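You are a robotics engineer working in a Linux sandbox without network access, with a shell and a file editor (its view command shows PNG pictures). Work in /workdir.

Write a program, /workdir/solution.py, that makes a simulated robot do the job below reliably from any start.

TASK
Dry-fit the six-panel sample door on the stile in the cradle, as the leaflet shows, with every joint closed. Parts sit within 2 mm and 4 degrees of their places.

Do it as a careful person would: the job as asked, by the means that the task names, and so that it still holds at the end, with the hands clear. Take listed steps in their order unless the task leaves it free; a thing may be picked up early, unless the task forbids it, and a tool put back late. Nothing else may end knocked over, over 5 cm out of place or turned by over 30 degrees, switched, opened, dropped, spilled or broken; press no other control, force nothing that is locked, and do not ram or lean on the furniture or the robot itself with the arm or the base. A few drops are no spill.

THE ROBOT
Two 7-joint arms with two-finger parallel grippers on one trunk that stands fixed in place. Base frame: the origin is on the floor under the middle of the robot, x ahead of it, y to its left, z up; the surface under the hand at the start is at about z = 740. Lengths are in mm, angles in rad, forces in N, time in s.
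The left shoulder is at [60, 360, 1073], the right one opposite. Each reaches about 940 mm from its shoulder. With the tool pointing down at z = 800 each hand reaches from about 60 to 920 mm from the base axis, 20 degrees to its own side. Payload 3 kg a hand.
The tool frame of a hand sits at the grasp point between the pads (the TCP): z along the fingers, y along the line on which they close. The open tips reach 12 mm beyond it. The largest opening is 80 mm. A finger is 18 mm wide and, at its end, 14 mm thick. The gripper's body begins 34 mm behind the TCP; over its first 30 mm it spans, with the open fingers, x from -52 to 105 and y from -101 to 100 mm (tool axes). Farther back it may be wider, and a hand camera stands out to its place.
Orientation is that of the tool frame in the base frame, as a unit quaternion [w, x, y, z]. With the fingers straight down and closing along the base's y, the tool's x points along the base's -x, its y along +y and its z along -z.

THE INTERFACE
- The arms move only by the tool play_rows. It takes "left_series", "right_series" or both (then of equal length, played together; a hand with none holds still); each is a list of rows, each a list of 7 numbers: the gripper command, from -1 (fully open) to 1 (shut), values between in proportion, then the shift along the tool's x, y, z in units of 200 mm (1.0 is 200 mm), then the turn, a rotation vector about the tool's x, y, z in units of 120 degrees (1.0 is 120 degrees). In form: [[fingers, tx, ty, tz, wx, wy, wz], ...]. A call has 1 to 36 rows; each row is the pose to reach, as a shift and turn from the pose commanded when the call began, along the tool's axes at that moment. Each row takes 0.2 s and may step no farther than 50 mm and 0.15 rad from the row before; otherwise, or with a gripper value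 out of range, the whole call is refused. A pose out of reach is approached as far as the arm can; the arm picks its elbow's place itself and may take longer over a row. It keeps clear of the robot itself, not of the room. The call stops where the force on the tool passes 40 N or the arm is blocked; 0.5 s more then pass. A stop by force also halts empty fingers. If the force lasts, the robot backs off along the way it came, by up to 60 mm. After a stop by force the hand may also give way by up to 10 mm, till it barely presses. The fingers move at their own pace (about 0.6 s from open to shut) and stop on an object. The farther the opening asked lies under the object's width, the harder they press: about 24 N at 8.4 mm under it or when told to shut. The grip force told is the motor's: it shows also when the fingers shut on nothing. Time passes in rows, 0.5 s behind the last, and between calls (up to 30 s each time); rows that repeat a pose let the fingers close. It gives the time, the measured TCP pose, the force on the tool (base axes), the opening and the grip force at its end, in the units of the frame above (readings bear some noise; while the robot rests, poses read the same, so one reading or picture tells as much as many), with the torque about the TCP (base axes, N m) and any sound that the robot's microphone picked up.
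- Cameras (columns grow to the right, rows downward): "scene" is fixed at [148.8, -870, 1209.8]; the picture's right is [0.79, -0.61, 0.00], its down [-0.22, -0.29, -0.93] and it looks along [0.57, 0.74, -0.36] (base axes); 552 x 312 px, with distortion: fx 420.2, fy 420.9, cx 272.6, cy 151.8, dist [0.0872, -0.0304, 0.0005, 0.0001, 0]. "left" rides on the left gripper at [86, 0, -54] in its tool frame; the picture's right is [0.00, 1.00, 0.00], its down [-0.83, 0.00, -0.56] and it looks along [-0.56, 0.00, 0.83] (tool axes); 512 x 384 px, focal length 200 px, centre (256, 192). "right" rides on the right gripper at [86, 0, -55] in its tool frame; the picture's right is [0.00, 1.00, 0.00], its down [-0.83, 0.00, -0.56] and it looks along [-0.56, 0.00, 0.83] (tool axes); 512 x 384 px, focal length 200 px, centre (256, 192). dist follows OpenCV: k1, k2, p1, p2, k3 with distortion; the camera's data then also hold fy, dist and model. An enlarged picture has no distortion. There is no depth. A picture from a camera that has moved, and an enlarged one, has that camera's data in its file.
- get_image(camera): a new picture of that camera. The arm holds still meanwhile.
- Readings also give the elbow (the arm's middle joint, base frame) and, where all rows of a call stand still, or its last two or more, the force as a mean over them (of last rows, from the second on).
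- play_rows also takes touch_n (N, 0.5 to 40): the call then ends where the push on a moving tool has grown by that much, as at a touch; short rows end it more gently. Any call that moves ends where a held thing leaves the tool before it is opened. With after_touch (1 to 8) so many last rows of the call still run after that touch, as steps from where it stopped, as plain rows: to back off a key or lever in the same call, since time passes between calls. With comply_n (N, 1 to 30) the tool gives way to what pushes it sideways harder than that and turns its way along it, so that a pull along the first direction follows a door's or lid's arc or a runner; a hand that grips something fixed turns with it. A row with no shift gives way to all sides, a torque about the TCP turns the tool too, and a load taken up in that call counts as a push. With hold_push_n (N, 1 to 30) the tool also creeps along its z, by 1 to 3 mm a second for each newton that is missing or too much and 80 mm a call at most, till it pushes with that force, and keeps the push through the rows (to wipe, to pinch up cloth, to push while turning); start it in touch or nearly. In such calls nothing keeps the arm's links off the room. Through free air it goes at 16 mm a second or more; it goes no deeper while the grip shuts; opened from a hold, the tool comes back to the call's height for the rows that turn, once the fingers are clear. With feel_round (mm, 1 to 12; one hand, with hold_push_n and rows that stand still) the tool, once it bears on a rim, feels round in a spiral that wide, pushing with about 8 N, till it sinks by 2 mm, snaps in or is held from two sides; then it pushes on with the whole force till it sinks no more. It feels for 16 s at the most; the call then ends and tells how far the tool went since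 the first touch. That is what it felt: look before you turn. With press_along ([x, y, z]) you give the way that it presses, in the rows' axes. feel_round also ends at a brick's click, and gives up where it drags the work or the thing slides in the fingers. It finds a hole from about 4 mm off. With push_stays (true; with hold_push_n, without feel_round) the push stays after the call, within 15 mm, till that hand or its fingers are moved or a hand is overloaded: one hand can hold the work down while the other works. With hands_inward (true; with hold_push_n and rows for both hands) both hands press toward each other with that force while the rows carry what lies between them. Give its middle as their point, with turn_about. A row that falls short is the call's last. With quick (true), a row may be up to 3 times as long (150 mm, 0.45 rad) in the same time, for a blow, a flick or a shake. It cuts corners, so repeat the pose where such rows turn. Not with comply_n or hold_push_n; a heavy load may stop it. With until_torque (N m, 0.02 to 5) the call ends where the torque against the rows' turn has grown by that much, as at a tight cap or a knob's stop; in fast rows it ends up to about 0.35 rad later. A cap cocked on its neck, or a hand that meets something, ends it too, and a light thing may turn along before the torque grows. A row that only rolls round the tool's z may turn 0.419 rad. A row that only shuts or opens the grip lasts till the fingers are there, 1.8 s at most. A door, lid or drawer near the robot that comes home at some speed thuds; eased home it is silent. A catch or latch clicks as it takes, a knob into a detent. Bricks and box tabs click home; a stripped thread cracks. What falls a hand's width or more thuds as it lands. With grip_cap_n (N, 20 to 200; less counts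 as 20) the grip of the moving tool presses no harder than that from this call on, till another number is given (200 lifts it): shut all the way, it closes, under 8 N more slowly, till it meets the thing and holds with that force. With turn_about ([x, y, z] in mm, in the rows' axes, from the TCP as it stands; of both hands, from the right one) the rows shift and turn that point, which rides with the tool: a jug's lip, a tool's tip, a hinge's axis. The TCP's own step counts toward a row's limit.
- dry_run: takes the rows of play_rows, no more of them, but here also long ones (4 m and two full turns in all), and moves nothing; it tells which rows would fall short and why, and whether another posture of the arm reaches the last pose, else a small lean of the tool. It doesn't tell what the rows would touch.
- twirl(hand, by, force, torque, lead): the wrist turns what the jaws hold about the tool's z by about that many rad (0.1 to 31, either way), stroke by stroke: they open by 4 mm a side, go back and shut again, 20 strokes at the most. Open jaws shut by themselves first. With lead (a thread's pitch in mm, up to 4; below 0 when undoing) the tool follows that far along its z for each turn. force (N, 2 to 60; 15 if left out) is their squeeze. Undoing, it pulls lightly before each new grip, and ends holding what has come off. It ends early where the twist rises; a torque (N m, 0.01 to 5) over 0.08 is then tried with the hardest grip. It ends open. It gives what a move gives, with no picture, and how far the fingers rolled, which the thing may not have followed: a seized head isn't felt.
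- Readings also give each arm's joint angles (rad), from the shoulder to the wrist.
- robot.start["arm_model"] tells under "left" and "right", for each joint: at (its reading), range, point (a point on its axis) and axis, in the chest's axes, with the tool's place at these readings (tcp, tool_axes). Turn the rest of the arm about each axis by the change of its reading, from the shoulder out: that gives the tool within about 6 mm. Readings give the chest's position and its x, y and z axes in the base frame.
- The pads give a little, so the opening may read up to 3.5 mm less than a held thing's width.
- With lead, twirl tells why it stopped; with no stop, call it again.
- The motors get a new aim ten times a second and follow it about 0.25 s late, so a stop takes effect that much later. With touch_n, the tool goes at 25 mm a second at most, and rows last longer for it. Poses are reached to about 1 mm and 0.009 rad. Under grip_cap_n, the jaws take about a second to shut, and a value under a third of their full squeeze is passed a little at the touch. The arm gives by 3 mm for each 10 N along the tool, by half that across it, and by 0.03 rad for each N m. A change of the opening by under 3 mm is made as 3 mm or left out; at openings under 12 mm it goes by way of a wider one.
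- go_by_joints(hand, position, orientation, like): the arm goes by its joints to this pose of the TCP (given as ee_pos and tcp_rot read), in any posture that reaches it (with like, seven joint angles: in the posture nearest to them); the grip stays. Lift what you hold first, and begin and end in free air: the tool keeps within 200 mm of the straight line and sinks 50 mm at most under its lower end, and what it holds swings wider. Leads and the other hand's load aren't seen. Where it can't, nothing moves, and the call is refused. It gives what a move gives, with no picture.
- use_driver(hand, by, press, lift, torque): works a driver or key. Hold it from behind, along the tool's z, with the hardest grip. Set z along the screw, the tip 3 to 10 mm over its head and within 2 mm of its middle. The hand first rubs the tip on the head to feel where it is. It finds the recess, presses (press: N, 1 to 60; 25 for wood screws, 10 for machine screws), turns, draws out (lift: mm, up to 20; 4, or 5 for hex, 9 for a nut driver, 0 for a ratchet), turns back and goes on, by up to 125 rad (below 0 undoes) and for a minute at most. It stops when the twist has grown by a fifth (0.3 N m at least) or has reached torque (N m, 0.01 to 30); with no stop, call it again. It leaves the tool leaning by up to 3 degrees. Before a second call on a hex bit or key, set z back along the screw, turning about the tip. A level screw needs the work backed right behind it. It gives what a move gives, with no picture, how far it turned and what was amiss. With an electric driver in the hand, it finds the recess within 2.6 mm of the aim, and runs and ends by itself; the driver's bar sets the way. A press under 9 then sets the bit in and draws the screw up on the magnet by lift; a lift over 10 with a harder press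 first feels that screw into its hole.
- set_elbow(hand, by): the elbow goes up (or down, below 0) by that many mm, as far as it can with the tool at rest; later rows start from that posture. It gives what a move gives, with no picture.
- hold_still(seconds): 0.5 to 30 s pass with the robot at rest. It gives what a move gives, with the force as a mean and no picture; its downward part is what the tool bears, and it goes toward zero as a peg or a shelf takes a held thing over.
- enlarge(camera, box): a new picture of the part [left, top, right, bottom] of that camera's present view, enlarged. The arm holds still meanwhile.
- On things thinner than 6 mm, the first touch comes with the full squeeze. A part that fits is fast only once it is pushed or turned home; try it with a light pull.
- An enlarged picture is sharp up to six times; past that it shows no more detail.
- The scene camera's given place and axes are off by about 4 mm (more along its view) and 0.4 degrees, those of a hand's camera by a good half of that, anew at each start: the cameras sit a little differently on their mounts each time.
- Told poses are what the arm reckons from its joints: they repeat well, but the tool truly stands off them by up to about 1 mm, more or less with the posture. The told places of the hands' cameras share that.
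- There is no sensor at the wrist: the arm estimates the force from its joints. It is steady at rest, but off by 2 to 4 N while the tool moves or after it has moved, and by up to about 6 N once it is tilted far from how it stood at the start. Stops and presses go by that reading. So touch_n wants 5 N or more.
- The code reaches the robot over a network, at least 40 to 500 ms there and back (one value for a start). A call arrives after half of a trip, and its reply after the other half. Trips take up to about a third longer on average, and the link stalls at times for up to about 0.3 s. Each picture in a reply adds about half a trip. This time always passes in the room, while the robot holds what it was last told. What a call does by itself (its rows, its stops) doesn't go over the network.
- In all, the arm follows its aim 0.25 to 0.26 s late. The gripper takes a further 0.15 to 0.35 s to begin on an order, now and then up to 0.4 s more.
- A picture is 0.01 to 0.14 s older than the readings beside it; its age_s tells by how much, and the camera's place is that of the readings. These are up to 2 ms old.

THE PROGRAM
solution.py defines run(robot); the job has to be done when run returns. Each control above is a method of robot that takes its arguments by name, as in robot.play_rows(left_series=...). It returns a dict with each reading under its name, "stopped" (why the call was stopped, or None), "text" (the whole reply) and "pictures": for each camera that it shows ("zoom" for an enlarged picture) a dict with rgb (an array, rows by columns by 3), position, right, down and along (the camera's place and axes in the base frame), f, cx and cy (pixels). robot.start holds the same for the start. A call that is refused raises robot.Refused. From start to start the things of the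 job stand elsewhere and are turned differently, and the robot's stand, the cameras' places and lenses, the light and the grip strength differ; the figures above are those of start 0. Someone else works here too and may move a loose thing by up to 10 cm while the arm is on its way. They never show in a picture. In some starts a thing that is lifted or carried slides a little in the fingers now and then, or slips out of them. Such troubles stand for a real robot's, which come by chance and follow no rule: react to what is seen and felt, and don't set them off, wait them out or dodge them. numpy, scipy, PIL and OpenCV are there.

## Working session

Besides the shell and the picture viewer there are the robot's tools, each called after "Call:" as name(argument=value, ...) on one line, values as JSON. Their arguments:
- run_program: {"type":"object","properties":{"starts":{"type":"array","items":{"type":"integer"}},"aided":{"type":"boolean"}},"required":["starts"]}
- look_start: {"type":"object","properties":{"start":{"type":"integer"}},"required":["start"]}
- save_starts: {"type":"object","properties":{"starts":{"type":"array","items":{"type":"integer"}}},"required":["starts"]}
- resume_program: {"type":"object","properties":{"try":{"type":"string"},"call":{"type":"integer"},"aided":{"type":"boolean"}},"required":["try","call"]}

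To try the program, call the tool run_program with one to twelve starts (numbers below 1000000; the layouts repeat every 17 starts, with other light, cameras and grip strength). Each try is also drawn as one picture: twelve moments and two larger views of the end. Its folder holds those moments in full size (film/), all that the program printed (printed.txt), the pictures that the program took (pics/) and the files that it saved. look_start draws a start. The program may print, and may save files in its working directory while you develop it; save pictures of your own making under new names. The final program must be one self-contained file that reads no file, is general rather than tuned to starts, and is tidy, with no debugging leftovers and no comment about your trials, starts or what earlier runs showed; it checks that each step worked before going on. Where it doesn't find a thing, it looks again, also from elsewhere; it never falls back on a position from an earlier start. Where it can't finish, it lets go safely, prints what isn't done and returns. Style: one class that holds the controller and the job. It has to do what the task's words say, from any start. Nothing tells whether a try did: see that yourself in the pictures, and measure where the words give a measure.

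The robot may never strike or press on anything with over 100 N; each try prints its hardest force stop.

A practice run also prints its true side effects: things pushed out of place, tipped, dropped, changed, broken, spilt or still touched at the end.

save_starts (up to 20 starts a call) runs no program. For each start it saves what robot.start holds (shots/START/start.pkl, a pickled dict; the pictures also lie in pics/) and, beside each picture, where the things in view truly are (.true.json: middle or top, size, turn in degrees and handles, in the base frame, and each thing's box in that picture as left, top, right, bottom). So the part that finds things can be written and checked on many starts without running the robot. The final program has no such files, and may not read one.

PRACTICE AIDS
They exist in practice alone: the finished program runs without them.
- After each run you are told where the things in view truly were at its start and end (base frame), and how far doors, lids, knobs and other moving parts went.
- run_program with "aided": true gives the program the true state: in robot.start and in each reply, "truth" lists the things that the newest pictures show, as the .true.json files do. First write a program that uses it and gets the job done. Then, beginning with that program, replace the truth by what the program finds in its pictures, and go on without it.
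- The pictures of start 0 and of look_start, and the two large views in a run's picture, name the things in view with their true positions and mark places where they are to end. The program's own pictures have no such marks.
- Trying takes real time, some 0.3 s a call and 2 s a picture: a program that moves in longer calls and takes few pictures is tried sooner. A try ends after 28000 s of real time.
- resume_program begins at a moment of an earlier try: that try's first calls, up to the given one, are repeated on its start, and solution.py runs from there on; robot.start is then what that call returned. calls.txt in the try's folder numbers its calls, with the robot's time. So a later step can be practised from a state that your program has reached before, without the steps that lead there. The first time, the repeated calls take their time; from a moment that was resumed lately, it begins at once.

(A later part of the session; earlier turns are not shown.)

```bash
cd /workdir/dev; cat build.py; cat x3.py; cat xd.py; cat lg.sh; cat runmock.sh
```

```text
import glob,sys
src=''.join(open(f).read() for f in sorted(glob.glob('/workdir/dev/p[0-9]*_*.py')))
if __name__=='__main__':
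    open('/workdir/solution.py','w').write(src+''.join(f"\nexec(compile(open('/workdir/dev/{f}').read(),'{f}','exec'))\n" for f in sys.argv[1:]))
import os,pickle,time,traceback,sys
np.set_printoptions(precision=2,suppress=True,linewidth=170)
_f=open('log.txt','w'); os.makedirs('ov',exist_ok=True); os.makedirs('st',exist_ok=True)
_S=SimpleNamespace(n=0,depth=0,truth={},ov=0,t0=time.time())
def _nm(t): return t.kind.replace(' muntin','M').replace(' rail','R').replace(' panel','P').replace('medium','med')
def _pp(T): return '('+' '.join(f'{v:.1f}' for v in T[:3,3])+'|'+' '.join(f'{v:.1f}' for v in Rotation.from_matrix(T[:3,:3]).as_euler('ZYX',degrees=True))+')'
def _log(*a): print(' '*_S.depth+' '.join(str(x) for x in a),file=_f,flush=True)
def _tr(t):
    c=[v for v in _S.truth if v['name'].replace('door ','').replace('raised ','').split()[-1]==t.kind.split()[-1]]
    if not c: return ''
    v=min(c,key=lambda v:length(t.pose[:3,3]-v['centre'])); d=t.pose[:3,3]-v['centre']
    return f"[true {v['centre']} y{v['yaw']} t{v['tilt']}{' ERR' if abs(d).max()>2.5 else ''}]"
def _rgb(p): return np.clip(np.exp(p.tone/TONES)-40,0,255).astype(np.uint8)
def _draw(p,things):
    im=_rgb(p)
    for t in things:
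        i=seen_samples(p,t,things)
        if not len(i): continue
        s,o,scale,_=edge_offsets(p,t,i,.7); ok=(s>.015)&(abs(o)<np.maximum(1,.7*scale))
        d=t.shape.along[i]*t.shape.span[i,None]*.2
        a=project(p,apply(t.pose,t.shape.at[i]-d))[0]; b=project(p,apply(t.pose,t.shape.at[i]+d))[0]
        for x,y,k in zip(a,b,ok): cv2.line(im,tuple((x*16).clip(-1e6,1e6).astype(int).tolist()),tuple((y*16).clip(-1e6,1e6).astype(int).tolist()),(0,90,255) if k else (255,0,0),1,cv2.LINE_AA,4)
    return im
def _ov(s,pictures):
    names=[]
    for p in pictures:
        _S.ov+=1; cv2.imwrite(f'ov/{_S.ov}.jpg',_draw(p,s.things)[...,::-1],[1,88]); names.append(_S.ov)
    return 'ov'+','.join(map(str,names))
def _pack(s,pictures,name,**more):
    V=[dict(rgb=cv2.imencode('.jpg',_rgb(p),[1,96])[1],pose=p.pose,f=p.f,centre=p.centre+.5,screens=p.screens,tool=p.tool,hand=p.hand) for p in pictures]
    pickle.dump(dict(V=V,things=[(t.kind,t.pose) for t in s.things],truth=_S.truth,**more),open(f'st/{name}.pkl','wb'))
_B=DoorFitter
def _state(s):
    P=[CRADLE]+[p for st in STEPS for p in st]; ix=lambda t:s.things.index(t)
    def enc(v):
        if isinstance(v,Record) and v in s.things: return ('T',ix(v))
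        if isinstance(v,Record) and v in P: return ('P',P.index(v))
        if isinstance(v,dict): return ('D',[(enc(a),enc(b)) for a,b in v.items()])
        if isinstance(v,(list,tuple,set)): return ('L',type(v),[enc(a) for a in v])
        if isinstance(v,Record): return ('R',{a:enc(b) for a,b in vars(v).items() if a!='shape'})
        return ('V',v)
    return dict(things=[{k:v for k,v in vars(t).items() if k!='shape'} for t in s.things],rest={k:enc(v) for k,v in vars(s).items() if k not in('robot','readings','things')})
def _restore(s,d):
    P=[CRADLE]+[p for st in STEPS for p in st]
    s.things=[make_thing(t['kind'],t['pose']) for t in d['things']]
    for a,b in zip(s.things,d['things']): vars(a).update(b)
    def dec(v):
        if v[0]=='T': return s.things[v[1]]
        if v[0]=='P': return P[v[1]]
        if v[0]=='D': return {dec(a):dec(b) for a,b in v[1]}
        if v[0]=='L': return v[1](dec(a) for a in v[2])
        if v[0]=='R': return Record(**{a:dec(b) for a,b in v[1].items()})
        return v[1]
    vars(s).update({k:dec(v) for k,v in d['rest'].items()})
class DoorFitter(_B):
    def call(s,name,**a):
        _S.n+=1
        try: r=super().call(name,**a)
        except s.robot.Refused as e: _log(f'#{_S.n} REFUSED',name,str(e)[:300],a.get('hand'),np.round(a.get('like',0),2),'other',s.tool(OTHER[a.get('hand','left')])[:3,3].round()); raise
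        if r.get('truth') and name=='get_image': _S.truth=r['truth']
        h='left' if 'left_series' in a else 'right' if 'right_series' in a else a.get('hand')
        if r.get('stopped') or 'touch_n' in a or 'hold_push_n' in a:
            _log(f'#{_S.n}',name,h,{k:v for k,v in a.items() if k in('touch_n','hold_push_n','comply_n')},'F',r.get(f'{h}_ft_force'),s.tool(h)[:3,3].round(1),'STOP '+str(r['stopped'])[:110] if r.get('stopped') else '')
        if name=='go_by_joints' and abs(s.joints(h)-a['like']).max()>.3: _log('posture off',(s.joints(h)-a['like']).round(2))
        for l in r.get('text','').split('\n'):
            if any(w in l.lower() for w in('sound','heard','thud')): _log('SOUND',l[:200])
        return r
    def observe(s,t,pictures,pivot,moves,landmarks,*more):
        b=t.pose; c=[p.pose for p in pictures]; t0=time.process_time()
        if os.path.exists('/workdir/dev/PACK'): _pack(s,pictures,f'o{_S.ov+1}',free=[s.things.index(t)],pivot=pivot,moves=moves,landmarks=[s.things.index(x) for x in landmarks],fitted=[s.things.index(x) for x in s.fitted.values()],held={h:s.things.index(x) for h,(x,_) in s.held.items()},tools={h:s.tool(h) for h in HANDS})
        r=super().observe(t,pictures,pivot,moves,landmarks,*more)
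        _log('see',_nm(t),_pp(t.pose),_tr(t),'d','%.1f/%.1f'%apart(b,t.pose),'cam',' '.join('%.1f'%apart(x,p.pose)[0] for x,p in zip(c,pictures)),'sh%.2f'%r,_ov(s,pictures),'%.0fs'%(time.process_time()-t0))
        return r
    def sweep(s,*a):
        P=super().sweep(*a); _pack(s,P,f'sweep{_S.n}'); return P
    def circle(s,*a):
        P=super().circle(*a); _pack(s,P,f'circle{_S.n}'); return P
    def survey(s,*a,**k):
        _log('survey',a); super().survey(*a,**k)
        _log('lacking',s.lacking(),' '.join(_nm(t)+str(t.pose[:3,3].round().astype(int)) for t in s.things))
    def __init__(s,robot):
        super().__init__(robot)
        if s.robot.start['time_s']>1:
            import glob
            for f in sorted(f for f in glob.glob("/workdir/runs/*_start*/st/at_*.pkl") if abs(float(f.split('_')[-1][:-4])-s.robot.start['time_s'])<4)[::-1]:
                d=pickle.load(open(f,'rb'))
                if abs(d['q']-np.r_[s.joints('left'),s.joints('right')]).max()<.01:
                    _restore(s,d); _S.n=d['n']; _log('restored',f); return
            raise SystemExit('no state')
    def advance(s):
        pickle.dump(dict(_state(s),n=_S.n,q=np.r_[s.joints('left'),s.joints('right')]),open(f"st/at_{_S.n}_{s.readings['time_s']:.1f}.pkl",'wb'))
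        _log(f"== call {_S.n} t={s.readings['time_s']:.0f} real={time.time()-_S.t0:.0f} fitted={len(s.fitted)-1}")
        if time.time()-_S.t0>globals().get('CAP',4500) or os.path.exists('/workdir/dev/STOP') or os.path.exists('STOP'): raise SystemExit('stopped by hand')
        return super().advance()
    def note(s,m,*a): _log('MISHAP',m); return super().note(m,*a)
def _wrap(name,fmt):
    if not hasattr(DoorFitter,name): return
    f=getattr(DoorFitter,name)
    def g(s,*a,**k):
        try: _log(name.upper(),fmt(s,*a,**k))
        except Exception as e: _log(name.upper(),'?')
        _S.depth+=1
        try: return f(s,*a,**k)
        finally: _S.depth-=1
    setattr(DoorFitter,name,g)
def _gd(g,pose): return f"ax{abs(g.tool[:3,1]).argmax()} at{(g.tool[:3,3]+PAD*g.tool[:3,2]).round()} z{(pose@g.tool)[:3,2].round(1)} c{g.cost:.1f}"
_wrap('pick_up',lambda s,h,t,g:f"{h} {_nm(t)} {_gd(g,t.pose)} lean{apart(g.meet,g.tool)[1]:.0f}")
_wrap('hand_over',lambda s,h,t,p:f"{h} {_nm(t)} {_gd(p.taker,np.eye(4))}")
_wrap('insert',lambda s,h,t,p,f:f"{h} {_nm(t)} {_gd(f,f.pose)} rel{f.pose[2,3]-s.seat(p)[2,3]:.0f}")
_wrap('seat_home',lambda s,p,t,h:f"{_nm(t)} from {h:.1f}")
_wrap('close_on',lambda s,h,t,g:f"{h} {_nm(t)}")
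_wrap('lay_down',lambda s,h,t,*a:f"{h} {_nm(t)}")
_wrap('drag',lambda s,t,w:f"{w.hand} {_nm(t)} o{w.opening} {w.corners[1][:2].round()}{w.corners[2][:2].round()} z{w.tips[:3,2].round(1)}")
_wrap('abandon',lambda s,h,t:f'SOUND abandon {h} {_nm(t)} {_pp(t.pose)}')
_wrap('examine',lambda s,t:f"{_nm(t)}")
_wrap('press',lambda s,t,*a:f"{_nm(t)} {np.round(a,2)}")
_wrap('let_go',lambda s,h,*a:f"{h} gap{s.gap(h):.1f} grip{s.readings[h+'_grasp_force']:.0f} F{s.readings[h+'_ft_force']}")
def run(robot):
    try: DoorFitter(robot).run()
    except SystemExit as e: _log(e)
    except Exception: _log(traceback.format_exc()); raise
    _log('END real',round(time.time()-_S.t0),'cpu',round(time.process_time()),'MB',__import__('resource').getrusage(0).ru_maxrss//1000)
# practice only: opens the fingers now and then to exercise the recovery
_call=DoorFitter.call
_rng=np.random.default_rng(int(os.getcwd().split('start')[-1])); _S.drops=0
def call(s,name,**a):
    r=_call(s,name,**a)
    h='left' if 'left_series' in a else 'right' if 'right_series' in a else a.get('hand')
    if name in('go_by_joints','play_rows') and list(s.held)==[h] and _S.drops<5 and _rng.random()<(.035 if name=='go_by_joints' else .02):
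        _S.drops+=1; t=s.held[h][0]; _log('SOUND injected drop',_nm(t),_pp(t.pose))
        s.robot.play_rows(**{f'{h}_series':[[1-min(s.gap(h)+8,80)/40,0,0,0,0,0,0]]*6}); _S.n+=1
        r=_call(s,'play_rows',**{f'{h}_series':[[1,0,0,0,0,0,0]]*5})
    return r
DoorFitter.call=call
# lg.sh run : main events in one line each advance
grep -E "^(== |PICK_UP|HAND_OVER|INSERT|LAY_DOWN|DRAG|survey|MISHAP|END)|PRESS|SOUND|REFUSED|ERR\]|STOP|posture off" /workdir/runs/$1/log.txt | sed -E 's/^== call ([0-9]+).*/\n@\1/; s/^(PICK_UP|HAND_OVER|INSERT|LAY_DOWN|DRAG) (l|r)[a-z]+ ([A-Za-z]+).*/\1 \2 \3/; s/PICK_UP/pk/; s/HAND_OVER/ho/; s/INSERT/in/; s/LAY_DOWN/lay/; s/^ *#[0-9]+ play_rows.*touch_n.: ([0-9]+).*STOP.*/stop\1/; s/^ *#([0-9]+) REFUSED.*/refused/; s/^survey.*/survey/; s/^ *see ([A-Za-z]+).*ERR.*(ov[0-9]+).*/ERR \1 \2/; s/^ +//' | cut -c1-100 | tr '\n' ' ' | sed 's/  @/ | @/g'; echo
export OMP_NUM_THREADS=1; cd /workdir/dev
(timeout 560 python3 mock.py $1 $3 > /tmp/a.txt 2>&1 &  timeout 560 python3 mock.py $2 $3 > /tmp/b.txt 2>&1; wait); cat /tmp/a.txt /tmp/b.txt | sed "s/left=\['medium panel', 'long panel', 'short panel'\]/ok/; s/ h-2//g; s/\. */ /g" | cut -c1-${W:-600} | head -50
```

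```bash
cd /workdir/dev; cat p1_geom.py p2_shapes.py p3_vision.py
```

```text
"""Dry-fits the six-panel sample door on the stile in the cradle.

Lengths are in mm, angles in rad. A pose is a 4 x 4 matrix. A part's own frame has x along the
stiles, y through the door's thickness and z up, as the part stands in the finished door.
"""
import functools
import itertools
from types import SimpleNamespace

import cv2
import numpy as np
from scipy.sparse.csgraph import dijkstra
from scipy.spatial import ConvexHull
from scipy.spatial.transform import Rotation

HANDS = ("left", "right")
OTHER = dict(zip(HANDS, HANDS[::-1]))
UP = np.array([0.0, 0.0, 1.0])
rad = np.radians
inv = np.linalg.inv


# ---------------------------------------------------------------- poses

def length(v):
    return np.linalg.norm(v, axis=-1)


def unit(v):
    return v / np.maximum(length(v), 1e-9)[..., None]


def rot(axis, angle):
    """Rotation matrices about the coordinate axis 0, 1 or 2."""
    angle = np.asarray(angle, float)
    i, j = (axis + 1) % 3, (axis + 2) % 3
    R = np.zeros(angle.shape + (3, 3))
    R[..., axis, axis] = 1
    R[..., i, i] = R[..., j, j] = np.cos(angle)
    R[..., j, i] = np.sin(angle)
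    R[..., i, j] = -np.sin(angle)
    return R


def frame(R=np.eye(3), p=(0, 0, 0)):
    R, p = np.asarray(R, float), np.asarray(p, float)
    T = np.zeros(np.broadcast_shapes(R.shape[:-2], p.shape[:-1]) + (4, 4))
    T[..., :3, :3], T[..., :3, 3], T[..., 3, 3] = R, p, 1
    return T


def shift(x=0.0, y=0.0, z=0.0):
    return frame(p=(x, y, z))


def turn(axis, degrees):
    return frame(rot(axis, rad(degrees)))


def from_twist(v):
    return frame(Rotation.from_rotvec(v[3:]).as_matrix(), v[:3])


def to_twist(T):
    return np.r_[T[:3, 3], Rotation.from_matrix(T[:3, :3]).as_rotvec()]


def apply(T, points):
    return points @ np.swapaxes(T[..., :3, :3], -1, -2) + (T[..., None, :3, 3] if T.ndim > 2 else T[:3, 3])


def apart(A, B):
    """Distance and angle in degrees between two poses."""
    v = to_twist(inv(A) @ B)
    return length(v[:3]), np.degrees(length(v[3:]))


def between(A, B, share):
    return A @ from_twist(to_twist(inv(A) @ B) * share)




def waypoints(corners):
    """Ten points on each of the two legs between three corners."""
    return np.concatenate([np.linspace(corners[..., k, :], corners[..., k + 1, :], 10, axis=-2) for k in (0, 1)], -2)


def level(T):
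    """The pose with its z turned upright."""
    return frame(rot(2, np.arctan2(T[1, 0], T[0, 0])), T[:3, 3])


def slides(pivot, xs, zs, angles):
    """Moves in the x-z plane of pivot: shifts, and turns about its y."""
    return [pivot @ shift(x, 0, z) @ turn(1, angle) @ inv(pivot) for x, z, angle in itertools.product(xs, zs, angles)]
# ---------------------------------------------------------------- shapes

GROOVE, DEPTH, THICK = 3.6, 6.0, 11.0   # half width and depth of the grooves, half thickness of the frame
RAILS = {"bottom rail": (56, -171.0, (1,)), "lock rail": (44, -41.0, (-1, 1)),
         "frieze rail": (30, 108.0, (-1, 1)), "top rail": (30, 184.0, (-1,))}   # width, place, grooved sides
BAYS = {"medium": (80, -103.0), "long": (112, 37.0), "short": (46, 146.0)}      # width, place
SLOTS = (-75, 0, 75)   # of the panel holder


def block(*spans):
    """Corners of a box; each span is a half size or a (low, high) pair."""
    return np.array(list(itertools.product(*[s if np.ndim(s) else (-s, s) for s in spans])), float)


def both_sides(points, axis):
    return [points, points * np.where(np.arange(3) == axis, -1, 1)]


def depth_in(planes, points):
    """How deep points lie in the union of convex pieces; below 0 outside."""
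    return -(np.einsum("pkj,nj->npk", planes[..., :3], points) + planes[..., 3]).max(2).min(1)


def along_line(a, b, n1, n2):
    """Samples of an edge: place, direction, the normals on both sides and the length each stands for."""
    count = int(np.clip(length(b - a) / 4, 3, 48))
    return np.array([np.r_[a + (k + 0.5) / count * (b - a), unit(b - a), n1, n2, length(b - a) / count]
                     for k in range(count)])


def make_shape(pieces, boxes=None, flips=(), marks=(), twins=()):
    """A solid of convex pieces with samples of its outer edges.

    flips are the axes of its half-turn symmetries, marks further lines on it (two ends and a normal),
    twins the turns after which it looks nearly the same.
    """
    hulls = [ConvexHull(p) for p in pieces]
    planes = [np.unique(h.equations.round(5) + 0.0, axis=0) for h in hulls]
    most = max(map(len, planes))
    planes = np.array([np.resize(p, (most, 4)) for p in planes])
    samples, lines = [along_line(a, b, n, n) for a, b, n in np.array(marks, float)], []
    for hull in hulls:
        for i, j in ((i, j) for i, near in enumerate(hull.neighbors) for j in near if i < j):
            n1, n2 = hull.equations[[i, j], :3]
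            a, b = hull.points[np.intersect1d(hull.simplices[i], hull.simplices[j])]
            if n1 @ n2 > 0.95 or length(b - a) < 4:
                continue
            line = along_line(a, b, n1, n2)
            bare = np.all([depth_in(planes, line[:, :3] + 0.05 * n - 0.2 * unit(other - n * (n @ other))) < 0
                           for n, other in ((n1, n2), (n2, n1))], 0)
            samples.append(line[bare])
            if bare.all() and length(b - a) > 25:
                lines.append((a, b))
    samples = np.concatenate(samples)
    boxes = np.array([(p.min(0), p.max(0)) for p in boxes or pieces])
    flips = [np.eye(4)] + [turn(axis, 180) for axis in flips]
    alike = [min(tuple(apply(f, line).round(1).ravel()) for f in flips) for ends in np.array(lines) for line in (ends, ends[::-1])]
    return SimpleNamespace(
        planes=planes, boxes=boxes, corners=np.concatenate(pieces), low=boxes[:, 0].min(0), high=boxes[:, 1].max(0), lines=np.reshape(sorted(set(alike)), (-1, 2, 3)),
        at=samples[:, :3], along=samples[:, 3:6], normals=samples[:, 6:12].reshape(-1, 2, 3), span=samples[:, 12],
        flips=flips, twins=twins)


def stile_shape():
    cuts = [-211] + [x + s * (w / 2 - DEPTH + 0.3) for w, x, _ in RAILS.values() for s in (-1, 1)] + [211]
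    cheeks = both_sides(block(211, (GROOVE, THICK), 16), 1)
    webs = [block(span, GROOVE, (-5, 16 - DEPTH)) for span in np.reshape(cuts, (-1, 2))]
    pencil = [((x, -THICK, -16), (x, THICK, -16), -UP) for x in cuts[1:-1]]
    pencil += [((x, s * THICK, -16), (x, s * THICK, -7), (0, s, 0)) for x in cuts[1:-1] for s in (-1, 1)]
    return make_shape(cheeks + webs + [block(211, GROOVE, (-16, -5))], [block(211, THICK, 16)], marks=pencil)


def rail_shape(width, grooves):
    half = width / 2
    core = block([s * (half - DEPTH * (s in grooves)) for s in (-1, 1)], GROOVE, 63)
    tenon = np.r_[block(half - DEPTH, 3.3, 81.4), block(half - DEPTH - 1.6, 1.7, 83)]
    return make_shape(both_sides(block(half, (GROOVE, THICK), 63), 1) + [core, tenon],
                      [block(half, THICK, 63), tenon], (0, 1, 2) if len(grooves) == 2 else (0,))


def muntin_shape(bay):
    half = bay / 2 - 0.55
    stub = np.r_[block(half + 5, 3, 6), block(half + 4, 2, 7)]
    return make_shape(both_sides(block(half, (GROOVE, THICK), 13), 1) + [block(half, GROOVE, 13 - DEPTH), stub],
                      [block(half, THICK, 13), stub], (0, 1, 2))


def panel_shape(bay):
    half = bay / 2 + 4.9
    slab = np.r_[block(half, 3, 29), block(half - 1.5, 1.5, 30.5)]
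    field = np.r_[block(half - 7, 3, 23.5), block(half - 15.7, 7, 14.6)]
    return make_shape([slab, field], [slab, block(half - 13, 7, 17)], (0, 1, 2), twins=[turn(1, 90)] * (half < 35))


def cradle_shape():
    jaws = [b for side in both_sides(block((110, 169.8), (11.5, 31.7), (-16, 3.6)), 0) for b in both_sides(side, 1)]
    stops = both_sides(block((211.4, 224.6), 19.7, (-16, 1.6)), 0)
    return make_shape([block(224.8, 35.5, (-28, -16))] + jaws + stops, flips=(2,))


def panel_holder_shape():
    walls = [wall + (0, y, 0) for y in SLOTS for wall in both_sides(block(110, (7.4, 15.4), (-6, 14)), 1)]
    return make_shape([block(110, 95, (-14, -6))] + walls, flips=(2,))


def rail_holder_shape():
    pieces = [block(85, 70, (-14, -6)), block(85, 41.4, (-6, 14))] + both_sides(block(85, (48.6, 70), (-6, 14)), 1)
    return make_shape(pieces, flips=(2,))


def leaflet_shape():
    board = apply(shift(y=-22.8, z=-3.8) @ turn(0, -29.8), block(210, (0, 2), 148.5))
    slices = [block(210, (y, 97), (z, z + 53)) for y, z in zip(np.arange(-97, 30, 26.8), np.arange(-132.5, 132, 53))]
    return make_shape([board], slices)


def finger_shape():
    """The edges of a finger that its own camera sees, from the middle of the pad's face."""
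    lines = [((7.75, 9.25, 10.55), (8.6, 9.15, -5.25)), ((-8.6, 8, -5.4), (-8.7, 0, -5.15)),
             ((8.7, 7.96, -5.55), (-8.55, 8, -5.4)), ((8.75, 13.9, -5.6), (8.8, 13.8, 8)),
             ((8.4, 16, -6.1), (9.6, 26.4, -24.1)), ((8.2, 8.7, -6.1), (9.5, 19.06, -24.1)),
             ((-8.6, 8.15, -6.1), (-7.4, 13.6, -24.1)), ((7.75, 1, 10.55), (7.75, 9, 10.55))]
    return make_shape([block(1, (4, 5), 1)], marks=[(a, b, (1, 0, 0)) for a, b in lines])


SHAPES = {"finger": finger_shape(), "leaflet": leaflet_shape(), "stile": stile_shape(), "cradle": cradle_shape(),
          "panel holder": panel_holder_shape(), "rail holder": rail_holder_shape(),
          **{name: rail_shape(width, grooves) for name, (width, _, grooves) in RAILS.items()},
          **{f"{name} muntin": muntin_shape(bay) for name, (bay, _) in BAYS.items()},
          **{f"{name} panel": panel_shape(bay) for name, (bay, _) in BAYS.items()}}


STOCK = {kind: 2 if kind.endswith(("stile", "panel")) else 1 for kind in SHAPES if kind != "finger"}
FIXTURES = ("cradle", "leaflet", "panel holder", "rail holder")


class Record(SimpleNamespace):
    """Named values that are equal only to themselves."""
    __eq__, __ne__, __hash__ = object.__eq__, object.__ne__, object.__hash__


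def make_thing(kind, pose):
    return Record(kind=kind, shape=SHAPES[kind], pose=pose, grooves=np.zeros(2), examined=False, shifts=0)


def hand_boxes(gap, back=0.0):
    """The gripper and the last link in the tool frame, drawn back by up to back: six boxes of the fingers, then the rest."""
    boxes = HAND - np.outer((back, 0), UP)
    return boxes + np.multiply.outer(np.asarray(gap) / 2, np.outer([1, -1] * 3 + [0] * 6, (0, 1, 0))[:, None])


HAND = np.array([(p.min(0), p.max(0)) for p in [
    *both_sides(block(9, (0, 14.2), (-7, 12)), 1), *both_sides(block(10, (7, 22), (-18, -7)), 1),
    *both_sides(block(11, (2, 26), (-34, -18)), 1), block(24, 103, (-105, -32)), block((-54, -22), 19, (-82, -41)),
    block((66, 108), 18, (-84, -41)), block((22, 68), 8, (-98, -64)), block(46, 103, (-147, -103)), block(46, 46, (-255, -145))]])


# ---------------------------------------------------------------- the door

def make_place(kind, x, z, entry, releases, turned=0):
    """Where a part goes, in the frame of the stile in the cradle.

    entry is the height over its seat at which it meets the door, releases those at which it may be let go.
    """
    return Record(kind=kind, seat=shift(x, 0, z) @ turn(0, turned), entry=entry, releases=releases)


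def make_steps():
    rails = [make_place(name, x, 79, 20, (0,)) for name, (_, x, _) in RAILS.items()]
    infill = [[make_place(f"{name} {part}", x, z, entry, releases) for name, (_, x) in BAYS.items()]
              for part, z, entry, releases in (("panel", 40.5, 152, (40, 52, 72, 80, 90, 107)),
                                               ("muntin", 78, 97, (28, 34, 42, 52, 62)),
                                               ("panel", 115.5, 77, (0, 8, 16, 24, 29, 36)))]
    return [[make_place("stile", 0, 0, 20, (0, 4, 8))], rails, *infill, [make_place("stile", 0, 158, 20, (0, 6, 12), 180)]]


CRADLE = make_place("cradle", 0, 0, 0, ())
STEPS = make_steps()
BASE, TOP = STEPS[0][0], STEPS[-1][0]
DOOR_BOX = np.array([[(-214, -14, -16), (214, 14, 180)]], float)
# ---------------------------------------------------------------- fitting shapes to pictures

TONES = np.float32(8000)   # steps for each unit of log brightness
SURE = 0.6                 # the share of its edges that must show for a part to count as seen


def make_picture(rgb, pose, f, centre, screens=()):
    """screens are the (pose, boxes) of the robot's own parts that may hide things."""
    tone = cv2.GaussianBlur(np.log(np.asarray(rgb, np.float32) + 40), (0, 0), 0.9)
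    return Record(tone=(tone * TONES).astype(np.uint16), pose=pose, f=f, centre=np.array(centre) - 0.5,
                  screens=list(screens), size=np.array(tone.shape[1::-1]))


def project(picture, points):
    """Pixel places and depths of points."""
    local = apply(inv(picture.pose), points)
    depth = np.maximum(local[..., 2], 1e-3)
    return picture.centre + picture.f * local[..., :2] / depth[..., None], depth


def in_frame(picture, pixels, border=4):
    return ((pixels > border) & (pixels < picture.size - 1 - border)).all(-1)


def sample(image, pixels):
    return cv2.remap(image, pixels.astype(np.float32), None, cv2.INTER_LINEAR, borderMode=cv2.BORDER_REPLICATE)


def through_box(eye, points, low, high):
    """Which sight lines pass through a box."""
    way = points - eye
    way = np.where(abs(way) < 1e-9, 1e-9, way)
    a, b = (low - eye) / way, (high - eye) / way
    return np.maximum(np.minimum(a, b).max(-1), 0) < np.minimum(np.maximum(a, b).min(-1), 1)


def hidden(eye, points, things, screens=(), own=None):
    """Which points can't be seen from eye. Things other than own count a little larger than they are."""
    out = np.zeros(len(points), bool)
    for pose, boxes in screens:
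        back = inv(pose)
        out |= through_box(apply(back, eye), apply(back, points)[:, None], boxes[:, 0] - 1, boxes[:, 1] + 1).any(1)
    for thing in things:
        back, shape = inv(thing.pose), thing.shape
        start, ends = apply(back, eye), apply(back, points)
        near = np.flatnonzero(through_box(start, ends, shape.low, shape.high) & ~out)
        if len(near):
            normals, way = shape.planes[..., :3], ends[near] - start
            rate = np.einsum("pkj,nj->npk", normals, way)
            rate[abs(rate) < 1e-9] = 1e-9
            cross = -(normals @ start + shape.planes[..., 3] + (0.03 if thing is own else 0)) / rate
            enter = np.where(rate < 0, cross, 0).max(2)
            leave = np.minimum(np.where(rate > 0, cross, 1).min(2), 1 - 1.5 / length(way)[:, None])
            out[near] = (enter < leave).any(1)
    return out


def seen_samples(picture, thing, things):
    """Indices of the edge samples of thing that the picture shows."""
    shape, eye = thing.shape, picture.pose[:3, 3]
    sight = unit(apply(inv(thing.pose), eye) - shape.at)
    facing = (shape.normals @ sight[..., None]).max((1, 2)) > 0.05
    facing &= abs((sight * shape.along).sum(1)) < 0.95
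    points = apply(thing.pose, shape.at)
    index = np.flatnonzero(facing & in_frame(picture, project(picture, points)[0]))
    others = [t for t in things if t is not thing]
    return index[~hidden(eye, points[index], [thing] + others, picture.screens, thing)] if len(index) else index


def edge_profiles(picture, thing, index, span):
    """Looks across each sample, up to span pixels away, for edges.

    Returns the strength of the edge at each pixel (0 where there is none) and its place, the pixels
    per mm and how far a shift of the sample (base axes) carries it across.
    """
    R = picture.pose[:3, :3]
    pixels, depth = project(picture, apply(thing.pose, thing.shape.at[index]))
    slant, scale = (pixels - picture.centre) / picture.f, picture.f / depth
    along = thing.shape.along[index] @ thing.pose[:3, :3].T @ R
    tangent = unit(along[:, :2] - slant * along[:, 2:])
    normal = tangent[:, ::-1] * (1, -1)
    steps = np.arange(-np.ceil(span) - 2, np.ceil(span) + 3)
    spots = pixels[:, None] + steps[:, None] * normal[:, None]
    ahead, behind = (sample(picture.tone, spots + side * tangent[:, None]) / TONES for side in (1, -1))
    tone = ahead + behind
    strength = length(tone[:, 2:] - tone[:, :-2]) / 4 - 0.35 * length(ahead - behind)[:, 1:-1]
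    before, middle, after = strength[:, :-2], strength[:, 1:-1], strength[:, 2:]
    peaks = np.where((middle >= before) & (middle > after), np.maximum(middle, 0), 0)
    places = steps[2:-2] + np.where(peaks > 0, 0.5 * (before - after) / np.minimum(before - 2 * middle + after, -1e-6), 0)
    return peaks, places, scale, np.c_[normal, -(normal * slant).sum(1)] @ R.T * scale[:, None]


def edge_offsets(picture, thing, index, reach):
    """Like edge_profiles, but only for each sample's likeliest edge within about reach mm."""
    depth = np.median(project(picture, apply(thing.pose, thing.shape.at[index]))[1])
    span = np.clip(reach * picture.f / depth, 2, 30)
    peaks, places, scale, pull = edge_profiles(picture, thing, index, span)
    best = np.arange(len(index)), (np.sqrt(np.minimum(peaks, 0.2)) * np.exp(-(places / span) ** 2 * 1.5)).argmax(1)
    return peaks[best], places[best], scale, pull


def mover(members, mm, degrees, pivots=None):
    """Things or pictures that a fit moves as one, by about mm and degrees along and about the pivots' axes."""
    spread = np.r_[np.broadcast_to(mm, 3), np.broadcast_to(rad(degrees), 3)]
    return Record(pivots=dict(zip(members, pivots or [members[0].pose] * len(members))), spread=spread)


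def displace(m, twist):
    for member, pivot in m.pivots.items():
        member.pose = pivot @ from_twist(twist) @ inv(pivot) @ member.pose


def leverage(m, picture, thing, index, pull):
    """How far a twist of the mover carries the samples across their edges in a picture."""
    sign, T = (1, m.pivots[thing]) if thing in m.pivots else (-1, m.pivots[picture])
    arms = apply(thing.pose, thing.shape.at[index]) - T[:3, 3]
    return sign * np.hstack([pull @ T[:3, :3], np.cross(arms, pull) @ T[:3, :3]])


def rough_fit(m, shown, things, pictures, span=24):
    """Tries many twists of a mover and makes the one that lays the most samples on edges."""
    found, levers = [], []
    for thing, picture in itertools.product(shown, pictures):
        if (thing in m.pivots) != (picture in m.pivots) and len(index := seen_samples(picture, thing, things)):
            peaks, _, scale, pull = edge_profiles(picture, thing, index, span)
            found.append(np.clip(peaks / 0.04 - 0.25, 0, 1) * np.minimum(3 / scale, 1)[:, None])
            levers.append(leverage(m, picture, thing, index, pull) * m.spread)
    if not found:
        return
    stride = sum(map(len, found)) // 400 + 1
    found, levers = (np.concatenate(rows)[::stride].astype(np.float32) for rows in (found, levers))
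    best, random = np.zeros((1, 6)), np.random.default_rng(0)
    for size, blur in ((1, 1.6), (0.35, 1.1), (0.12, 0.8)):
        table = np.minimum(cv2.GaussianBlur(found, (0, 1), blur) * 2.5 * blur, 1)
        table[:, [0, -1]] = 0
        tries = np.r_[best, np.resize(best, (1000, 6)) + random.normal(0, size, (1000, 6)), np.zeros((1, 6))]
        columns = np.clip(tries @ levers.T + span + 0.5, 0, 2 * span).astype(int)
        score = table[np.arange(len(table)), columns].sum(1) - 1.5 * (tries ** 2).sum(1)
        best = tries[np.argsort(-score)[:25]]
    displace(m, best[0] * m.spread)


def fit(movers, shown, things, pictures, reaches=(1.2, 0.8, 0.6)):
    """Shifts the movers till the edges of the shown things match the pictures; all things may hide them."""
    prior = np.concatenate([m.spread for m in movers]) ** -2.0
    moved = np.zeros(len(prior))
    for k, reach in enumerate(reaches):
        if k % 3 == 0:
            seen = [(t, p, used, index) for t in shown for p in pictures
                    if (used := [n for n, m in enumerate(movers) if (t in m.pivots) != (p in m.pivots)])
                    and len(index := seen_samples(p, t, things)) > 2]
        H, g = np.diag(prior), -prior * moved
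        for thing, picture, used, index in seen:
            strength, offset, scale, pull = edge_offsets(picture, thing, index, reach)
            spread = np.hypot(0.5, 0.25 * reach * scale)
            weight = 0.3 * np.clip(strength / 0.05 - 0.2, 0, 1) / (1 + (offset / spread) ** 2) ** 2 / spread ** 2
            J = np.hstack([leverage(movers[n], picture, thing, index, pull) for n in used])
            columns = np.add.outer(6 * np.array(used), np.arange(6)).ravel()
            H[np.ix_(columns, columns)] += J.T @ (J * weight[:, None])
            g[columns] += J.T @ (weight * offset)
        step = np.linalg.solve(H, g)
        moved += step
        for m, twist in zip(movers, step.reshape(-1, 6)):
            displace(m, twist)


def edge_support(thing, things, pictures, slack=0.7):
    """For each edge sample: in how many pictures it should show, and in how many it does."""
    due, found = np.zeros((2, len(thing.shape.at)))
    for picture in pictures:
        index = seen_samples(picture, thing, things)
        if len(index):
            strength, offset, scale, _ = edge_offsets(picture, thing, index, slack)
            due[index] += 1
            found[index] += np.clip(strength / 0.02 - 0.4, 0, 1) * (abs(offset) < np.maximum(1.0, slack * scale))
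    return due, found
```

```bash
cd /workdir/dev; cat p4_arm.py p4b_grasps.py
```

```text
# ---------------------------------------------------------------- clearances

NOTHING = np.zeros((0, 3, 5))


def solid(pose, boxes):
    """Boxes carried by a pose, as an array (..., box, 3, 5): axes, middle and half size in columns."""
    middle = apply(pose, boxes.mean(-2))
    out = np.empty(middle.shape + (5,))
    out[..., :3], out[..., 3], out[..., 4] = pose[..., None, :3, :3], middle, np.diff(boxes, axis=-2)[..., 0, :] / 2
    return out


def join(*solids):
    batch = np.broadcast_shapes(*[s.shape[:-3] for s in solids])
    return np.concatenate([np.broadcast_to(s, batch + s.shape[-3:]) for s in solids], -3)


def solid_of(things):
    return join(NOTHING, *[solid(t.pose, t.shape.boxes) for t in things])


def clearance(a, b, enough=20.0):
    """A lower bound of the gap between two solids, up to enough; below 0 where they overlap."""
    batch = np.broadcast_shapes(a.shape[:-3], b.shape[:-3])
    count = int(np.prod(batch))
    spans = [(abs(s[..., :3]) * s[..., None, :, 4]).sum(-1) for s in (a, b)]
    close = True
    for k in range(3):
        close = close & (abs(a[..., :, None, k, 3] - b[..., None, :, k, 3])
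                         < spans[0][..., :, None, k] + spans[1][..., None, :, k] + enough)
    *where, i, j = np.nonzero(close)
    a, b = (np.broadcast_to(s, batch + s.shape[-3:])[(*where, n)] for s, n in ((a, i), (b, j)))
    R = np.swapaxes(a[..., :3], 1, 2) @ b[..., :3]
    t = ((b[..., 3] - a[..., 3])[:, None] @ a[..., :3])[:, 0]
    size, ha, hb = abs(R), a[..., 4], b[..., 4]
    gap = np.maximum((abs(t) - ha - (size * hb[:, None]).sum(2)).max(1),
                     (abs((R * t[..., None]).sum(1)) - hb - (size * ha[..., None]).sum(1)).max(1))
    u, v = [1, 2, 0], [2, 0, 1]
    skew = (abs(t[:, v, None] * R[:, u] - t[:, u, None] * R[:, v]) - ha[:, u, None] * size[:, v]
            - ha[:, v, None] * size[:, u] - hb[:, None, u] * size[..., v] - hb[:, None, v] * size[..., u])
    skew = np.where(size < 0.999, skew / np.sqrt(np.maximum(1 - R ** 2, 1e-6)), -np.inf)
    out = np.full(count, float(enough))
    np.minimum.at(out, np.ravel_multi_index(where, batch) if batch else 0 * i, np.maximum(gap, skew.max((1, 2))))
    return out.reshape(batch)


# ---------------------------------------------------------------- the arms

LIMITS = np.array([(-2.86, 2.86), (-1.727, 1.727), (-2.86, 2.86), (0.467, 3.036),
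                   (-2.86, 2.86), (-0.575, 3.124), (-3.647, 2.076)])   # the elbow is straight at 0.467
SHOULDER, UPPER, FORE, WRIST = np.array([(60, -360, 1073), (82.5, 0, 316), (-82.5, 0, 384), (-88, 0, 207)])
MIRROR = {"left": np.diag([1.0, -1, 1, 1]), "right": np.eye(4)}
CAMERA = shift(86, 0, -54) @ turn(1, -34.3) @ turn(2, 90)   # about where it sits in the tool frame
ROLLS = np.linspace(*LIMITS[6], 66)[1:-1]
FOREARM_BOXES = np.array([[(-50, 40, -200), (50, 130, 52)], [(-56, -56, -400), (56, 90, -130)]], float)
WRIST_BOXES = np.array([[(-132, -50, -82), (-44, 50, 51)], [(-44, -56, -52), (48, 56, 51)]], float)


def link_poses(hand, q):
    """Poses of the forearm's end, the wrist and the tool."""
    R = rot(2, q[..., 0]) @ rot(1, q[..., 1]) @ rot(2, q[..., 2])
    at = SHOULDER + R @ UPPER
    R = R @ rot(1, q[..., 3])
    forearm = frame(R @ rot(2, q[..., 4]), at + R @ FORE)
    wrist = forearm @ frame(rot(1, q[..., 5]))
    return [MIRROR[hand] @ T @ MIRROR[hand] for T in (forearm, wrist, wrist @ frame(rot(2, q[..., 6]), WRIST))]


def arm_solid(hand, q):
    forearm, wrist, _ = link_poses(hand, q)
    return join(solid(forearm, FOREARM_BOXES), solid(wrist, WRIST_BOXES))


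def within_reach(hand, tool):
    """A quick test that rules out most tool poses which the arm can't take."""
    to_shoulder = apply(inv(tool), apply(MIRROR[hand], SHOULDER[None]))[..., 0, :]
    return np.hypot(length(to_shoulder[..., :2]) + WRIST[0], to_shoulder[..., 2] + WRIST[2]) < length(UPPER) + length(FORE)


def postures(hand, tool):
    """Joint angles for tool poses, two for each angle of the last joint, and their strains (inf: out of reach)."""
    T = (MIRROR[hand] @ tool @ MIRROR[hand])[..., None, :, :]
    q7, flipped = np.tile(ROLLS, 2), np.repeat([False, True], len(ROLLS))
    R = T[..., :3, :3] @ rot(2, -q7)
    d = ((SHOULDER - T[..., :3, 3])[..., None, :] @ R)[..., 0, :] + WRIST
    bend = ((d ** 2).sum(-1) - UPPER @ UPPER - FORE @ FORE) / (2 * length(UPPER) * length(FORE))
    q4 = np.arccos(np.clip(bend, -1, 1)) + LIMITS[3, 0]
    v = -FORE - rot(1, -q4) @ UPPER
    sine = -d[..., 1] / v[..., 0]
    q5 = np.arcsin(np.clip(sine, -1, 1))
    q5 = np.where(flipped, -q5 % (2 * np.pi) - np.pi, q5)
    q6 = (np.arctan2(v[..., 0] * np.cos(q5), v[..., 2]) - np.arctan2(d[..., 0], d[..., 2]) + 2) % (2 * np.pi) - 2
    R = R @ rot(1, -q6) @ rot(2, -q5) @ rot(1, -q4)
    s = np.where(R[..., 2, 0] < 0, 1, -1)
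    q = np.stack([np.arctan2(s * R[..., 1, 2], s * R[..., 0, 2]), s * np.arccos(np.clip(R[..., 2, 2], -1, 1)),
                  np.arctan2(s * R[..., 2, 1], -s * R[..., 2, 0]), q4, q5, q6, q7 + 0 * q4], -1)
    return q, np.where((abs(bend) < 1) & (abs(sine) < 1), strain(q), np.inf)


def strain(q):
    """How awkward postures are: near a joint's limit, stretched out or twisted."""
    room = np.minimum(q - LIMITS[:, 0], LIMITS[:, 1] - q)
    cost = 20 * (np.maximum(0, 0.45 - room) ** 2).sum(-1) + (q - (0, 0, 0, 0, 0, 0, -0.3)) ** 2 @ (0.1, 0, 0.15, 0, 0.08, 0, 0.03)
    return np.where(room.min(-1) > 0.08, cost, np.inf)


# ---------------------------------------------------------------- grasps

PAD, TIP = 3.4, 12.3     # how far the pads' middle and the fingertips lie beyond the TCP
PLAY, BACK = 10.0, 45.0  # how much wider than a part the fingers open; the length of a straight approach
RISE, OVER = 70.0, 35.0  # how high a part is lifted; how far over its hosts its way down begins
LEANS = (0, 10, 18)      # by how many degrees the hand may come in askew
TURNS = Rotation.random(1500, random_state=0).as_matrix()


def pick_from(table, index):
    """Rows of a record of arrays."""
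    return Record(**{name: np.asarray(column)[index] for name, column in vars(table).items()})


def stack(tables):
    return Record(**{name: np.concatenate([getattr(t, name) for t in tables]) for name in vars(tables[0])})


def grasp_bands(kind):
    """For each axis along which the fingers can close on a part: its width and where the pads' middle may lie."""
    def spread(half, step):
        return np.linspace(-half, half, 2 * int(np.ceil(half / step)) + 1)

    x = SHAPES[kind].boxes[0, 1, 0]
    if kind == "stile":
        return [(1, 22, spread(180, 30), [0], [-13, -8, 0, 8, 13]), (2, 32, spread(180, 30), [-13.9, -4, 0, 4, 13.9], [0])]
    if kind.endswith("rail"):
        return [(0, 2 * x, [0], [-8, -4, 0, 4, 8], spread(52, 18)), (1, 22, spread(x - 7, 21), [0], spread(52, 18))]
    if kind.endswith("muntin"):
        return [(1, 22, spread(x - 8, 16), [0], [-10, -5, 0, 5, 10]), (2, 26, spread(x - 8, 16), [-4, 0, 4], [0])]
    return [(1, 14, spread(x - 19, 14), [0], [-11, 0, 11]), (2, 61, spread(x - 14, 14), [-4.5, 0, 4.5], [0])]


@functools.cache
def grasps_of(kind, lean=0):
    """Grasps of a part: the tool's pose in the part's frame on the way in (meet) and once it holds (tool).

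    With lean, the hand comes in askew by so many degrees and the part turns square as the fingers shut.
    """
    shape, sets = SHAPES[kind], []
    for axis, width, *spots in grasp_bands(kind):
        spots = np.array(list(itertools.product(*spots)), float)
        turns = frame(rot(axis, rad(np.arange(0, 360, 15))) @ np.roll(np.eye(3), axis - 1, 0))
        pads = (frame(p=spots)[:, None, None] @ turns[:, None] @ np.array([np.eye(4), turn(2, 180)])).reshape(-1, 4, 4)
        at, way = pads[:, :3, 3], pads[:, :3, 2]
        reach_in = ((shape.high + at * np.sign(way)) / np.maximum(abs(way), 1e-6)).min(1)
        cost = (length(at) / 70) ** 2 + abs(at[:, 1]) / 20 + np.maximum(7 - reach_in, 0) / 3 + lean / 5
        for side in {lean, -lean}:
            sets.append(Record(meet=pads @ turn(0, side) @ shift(z=-PAD), tool=pads @ shift(z=-PAD), cost=cost,
                               width=0 * cost + width, opening=0 * cost + min(80, width + PLAY + 0.5 * lean)))
    grasps = stack(sets)
    hands = solid(grasps.meet, hand_boxes(grasps.opening, BACK))
    return pick_from(grasps, clearance(hands, solid(np.eye(4), shape.boxes), 3) > 1.5)


def fingertip_poses(point, along, pitches, yaws=(0,)):
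    """Tool poses that set both fingertips side by side, along a level direction, on a point from above."""
    along = unit(along * (1, 1, 0))
    down = frame(np.c_[np.cross(along, -UP), along, -UP], point)
    return np.array([down @ turn(2, yaw + side) @ turn(1, pitch) @ shift(7 * np.sign(pitch), 0, -TIP)
                     for side in (0, 180) for yaw in yaws for pitch in pitches])


def laid_flat(thing, table):
    """The pose that a part takes when it settles on the table."""
    R = thing.pose[:3, :3]
    upmost = np.where(abs(R[2]) == abs(R[2]).max(), np.sign(R[2]), 0)
    pose = frame(Rotation.align_vectors([UP], [R @ upmost])[0].as_matrix() @ R, thing.pose[:3, 3])
    return shift(z=table - apply(pose, thing.shape.corners)[:, 2].min()) @ pose


def best_few(options, count, random):
    """A varied choice of the feasible options, leaning to the cheap ones."""
    order = np.argsort(options.cost + random.exponential(1.5, len(options.cost)))[:count]
    return pick_from(options, order[np.isfinite(options.cost[order])])


def passing_costs(givers, takers):
    """For each pair of grasps on one part: what handing it over costs; inf where the hands would meet."""
    a, b = (solid(g.tool, hand_boxes(g.width + PLAY, BACK)[:, :-1]) for g in (givers, takers))
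    gaps = np.reshape([clearance(one, b, 15) for one in a], (len(a), len(b)))
    return np.where(gaps > 3, 2.5 + 6 / np.maximum(gaps, 3), np.inf)
```

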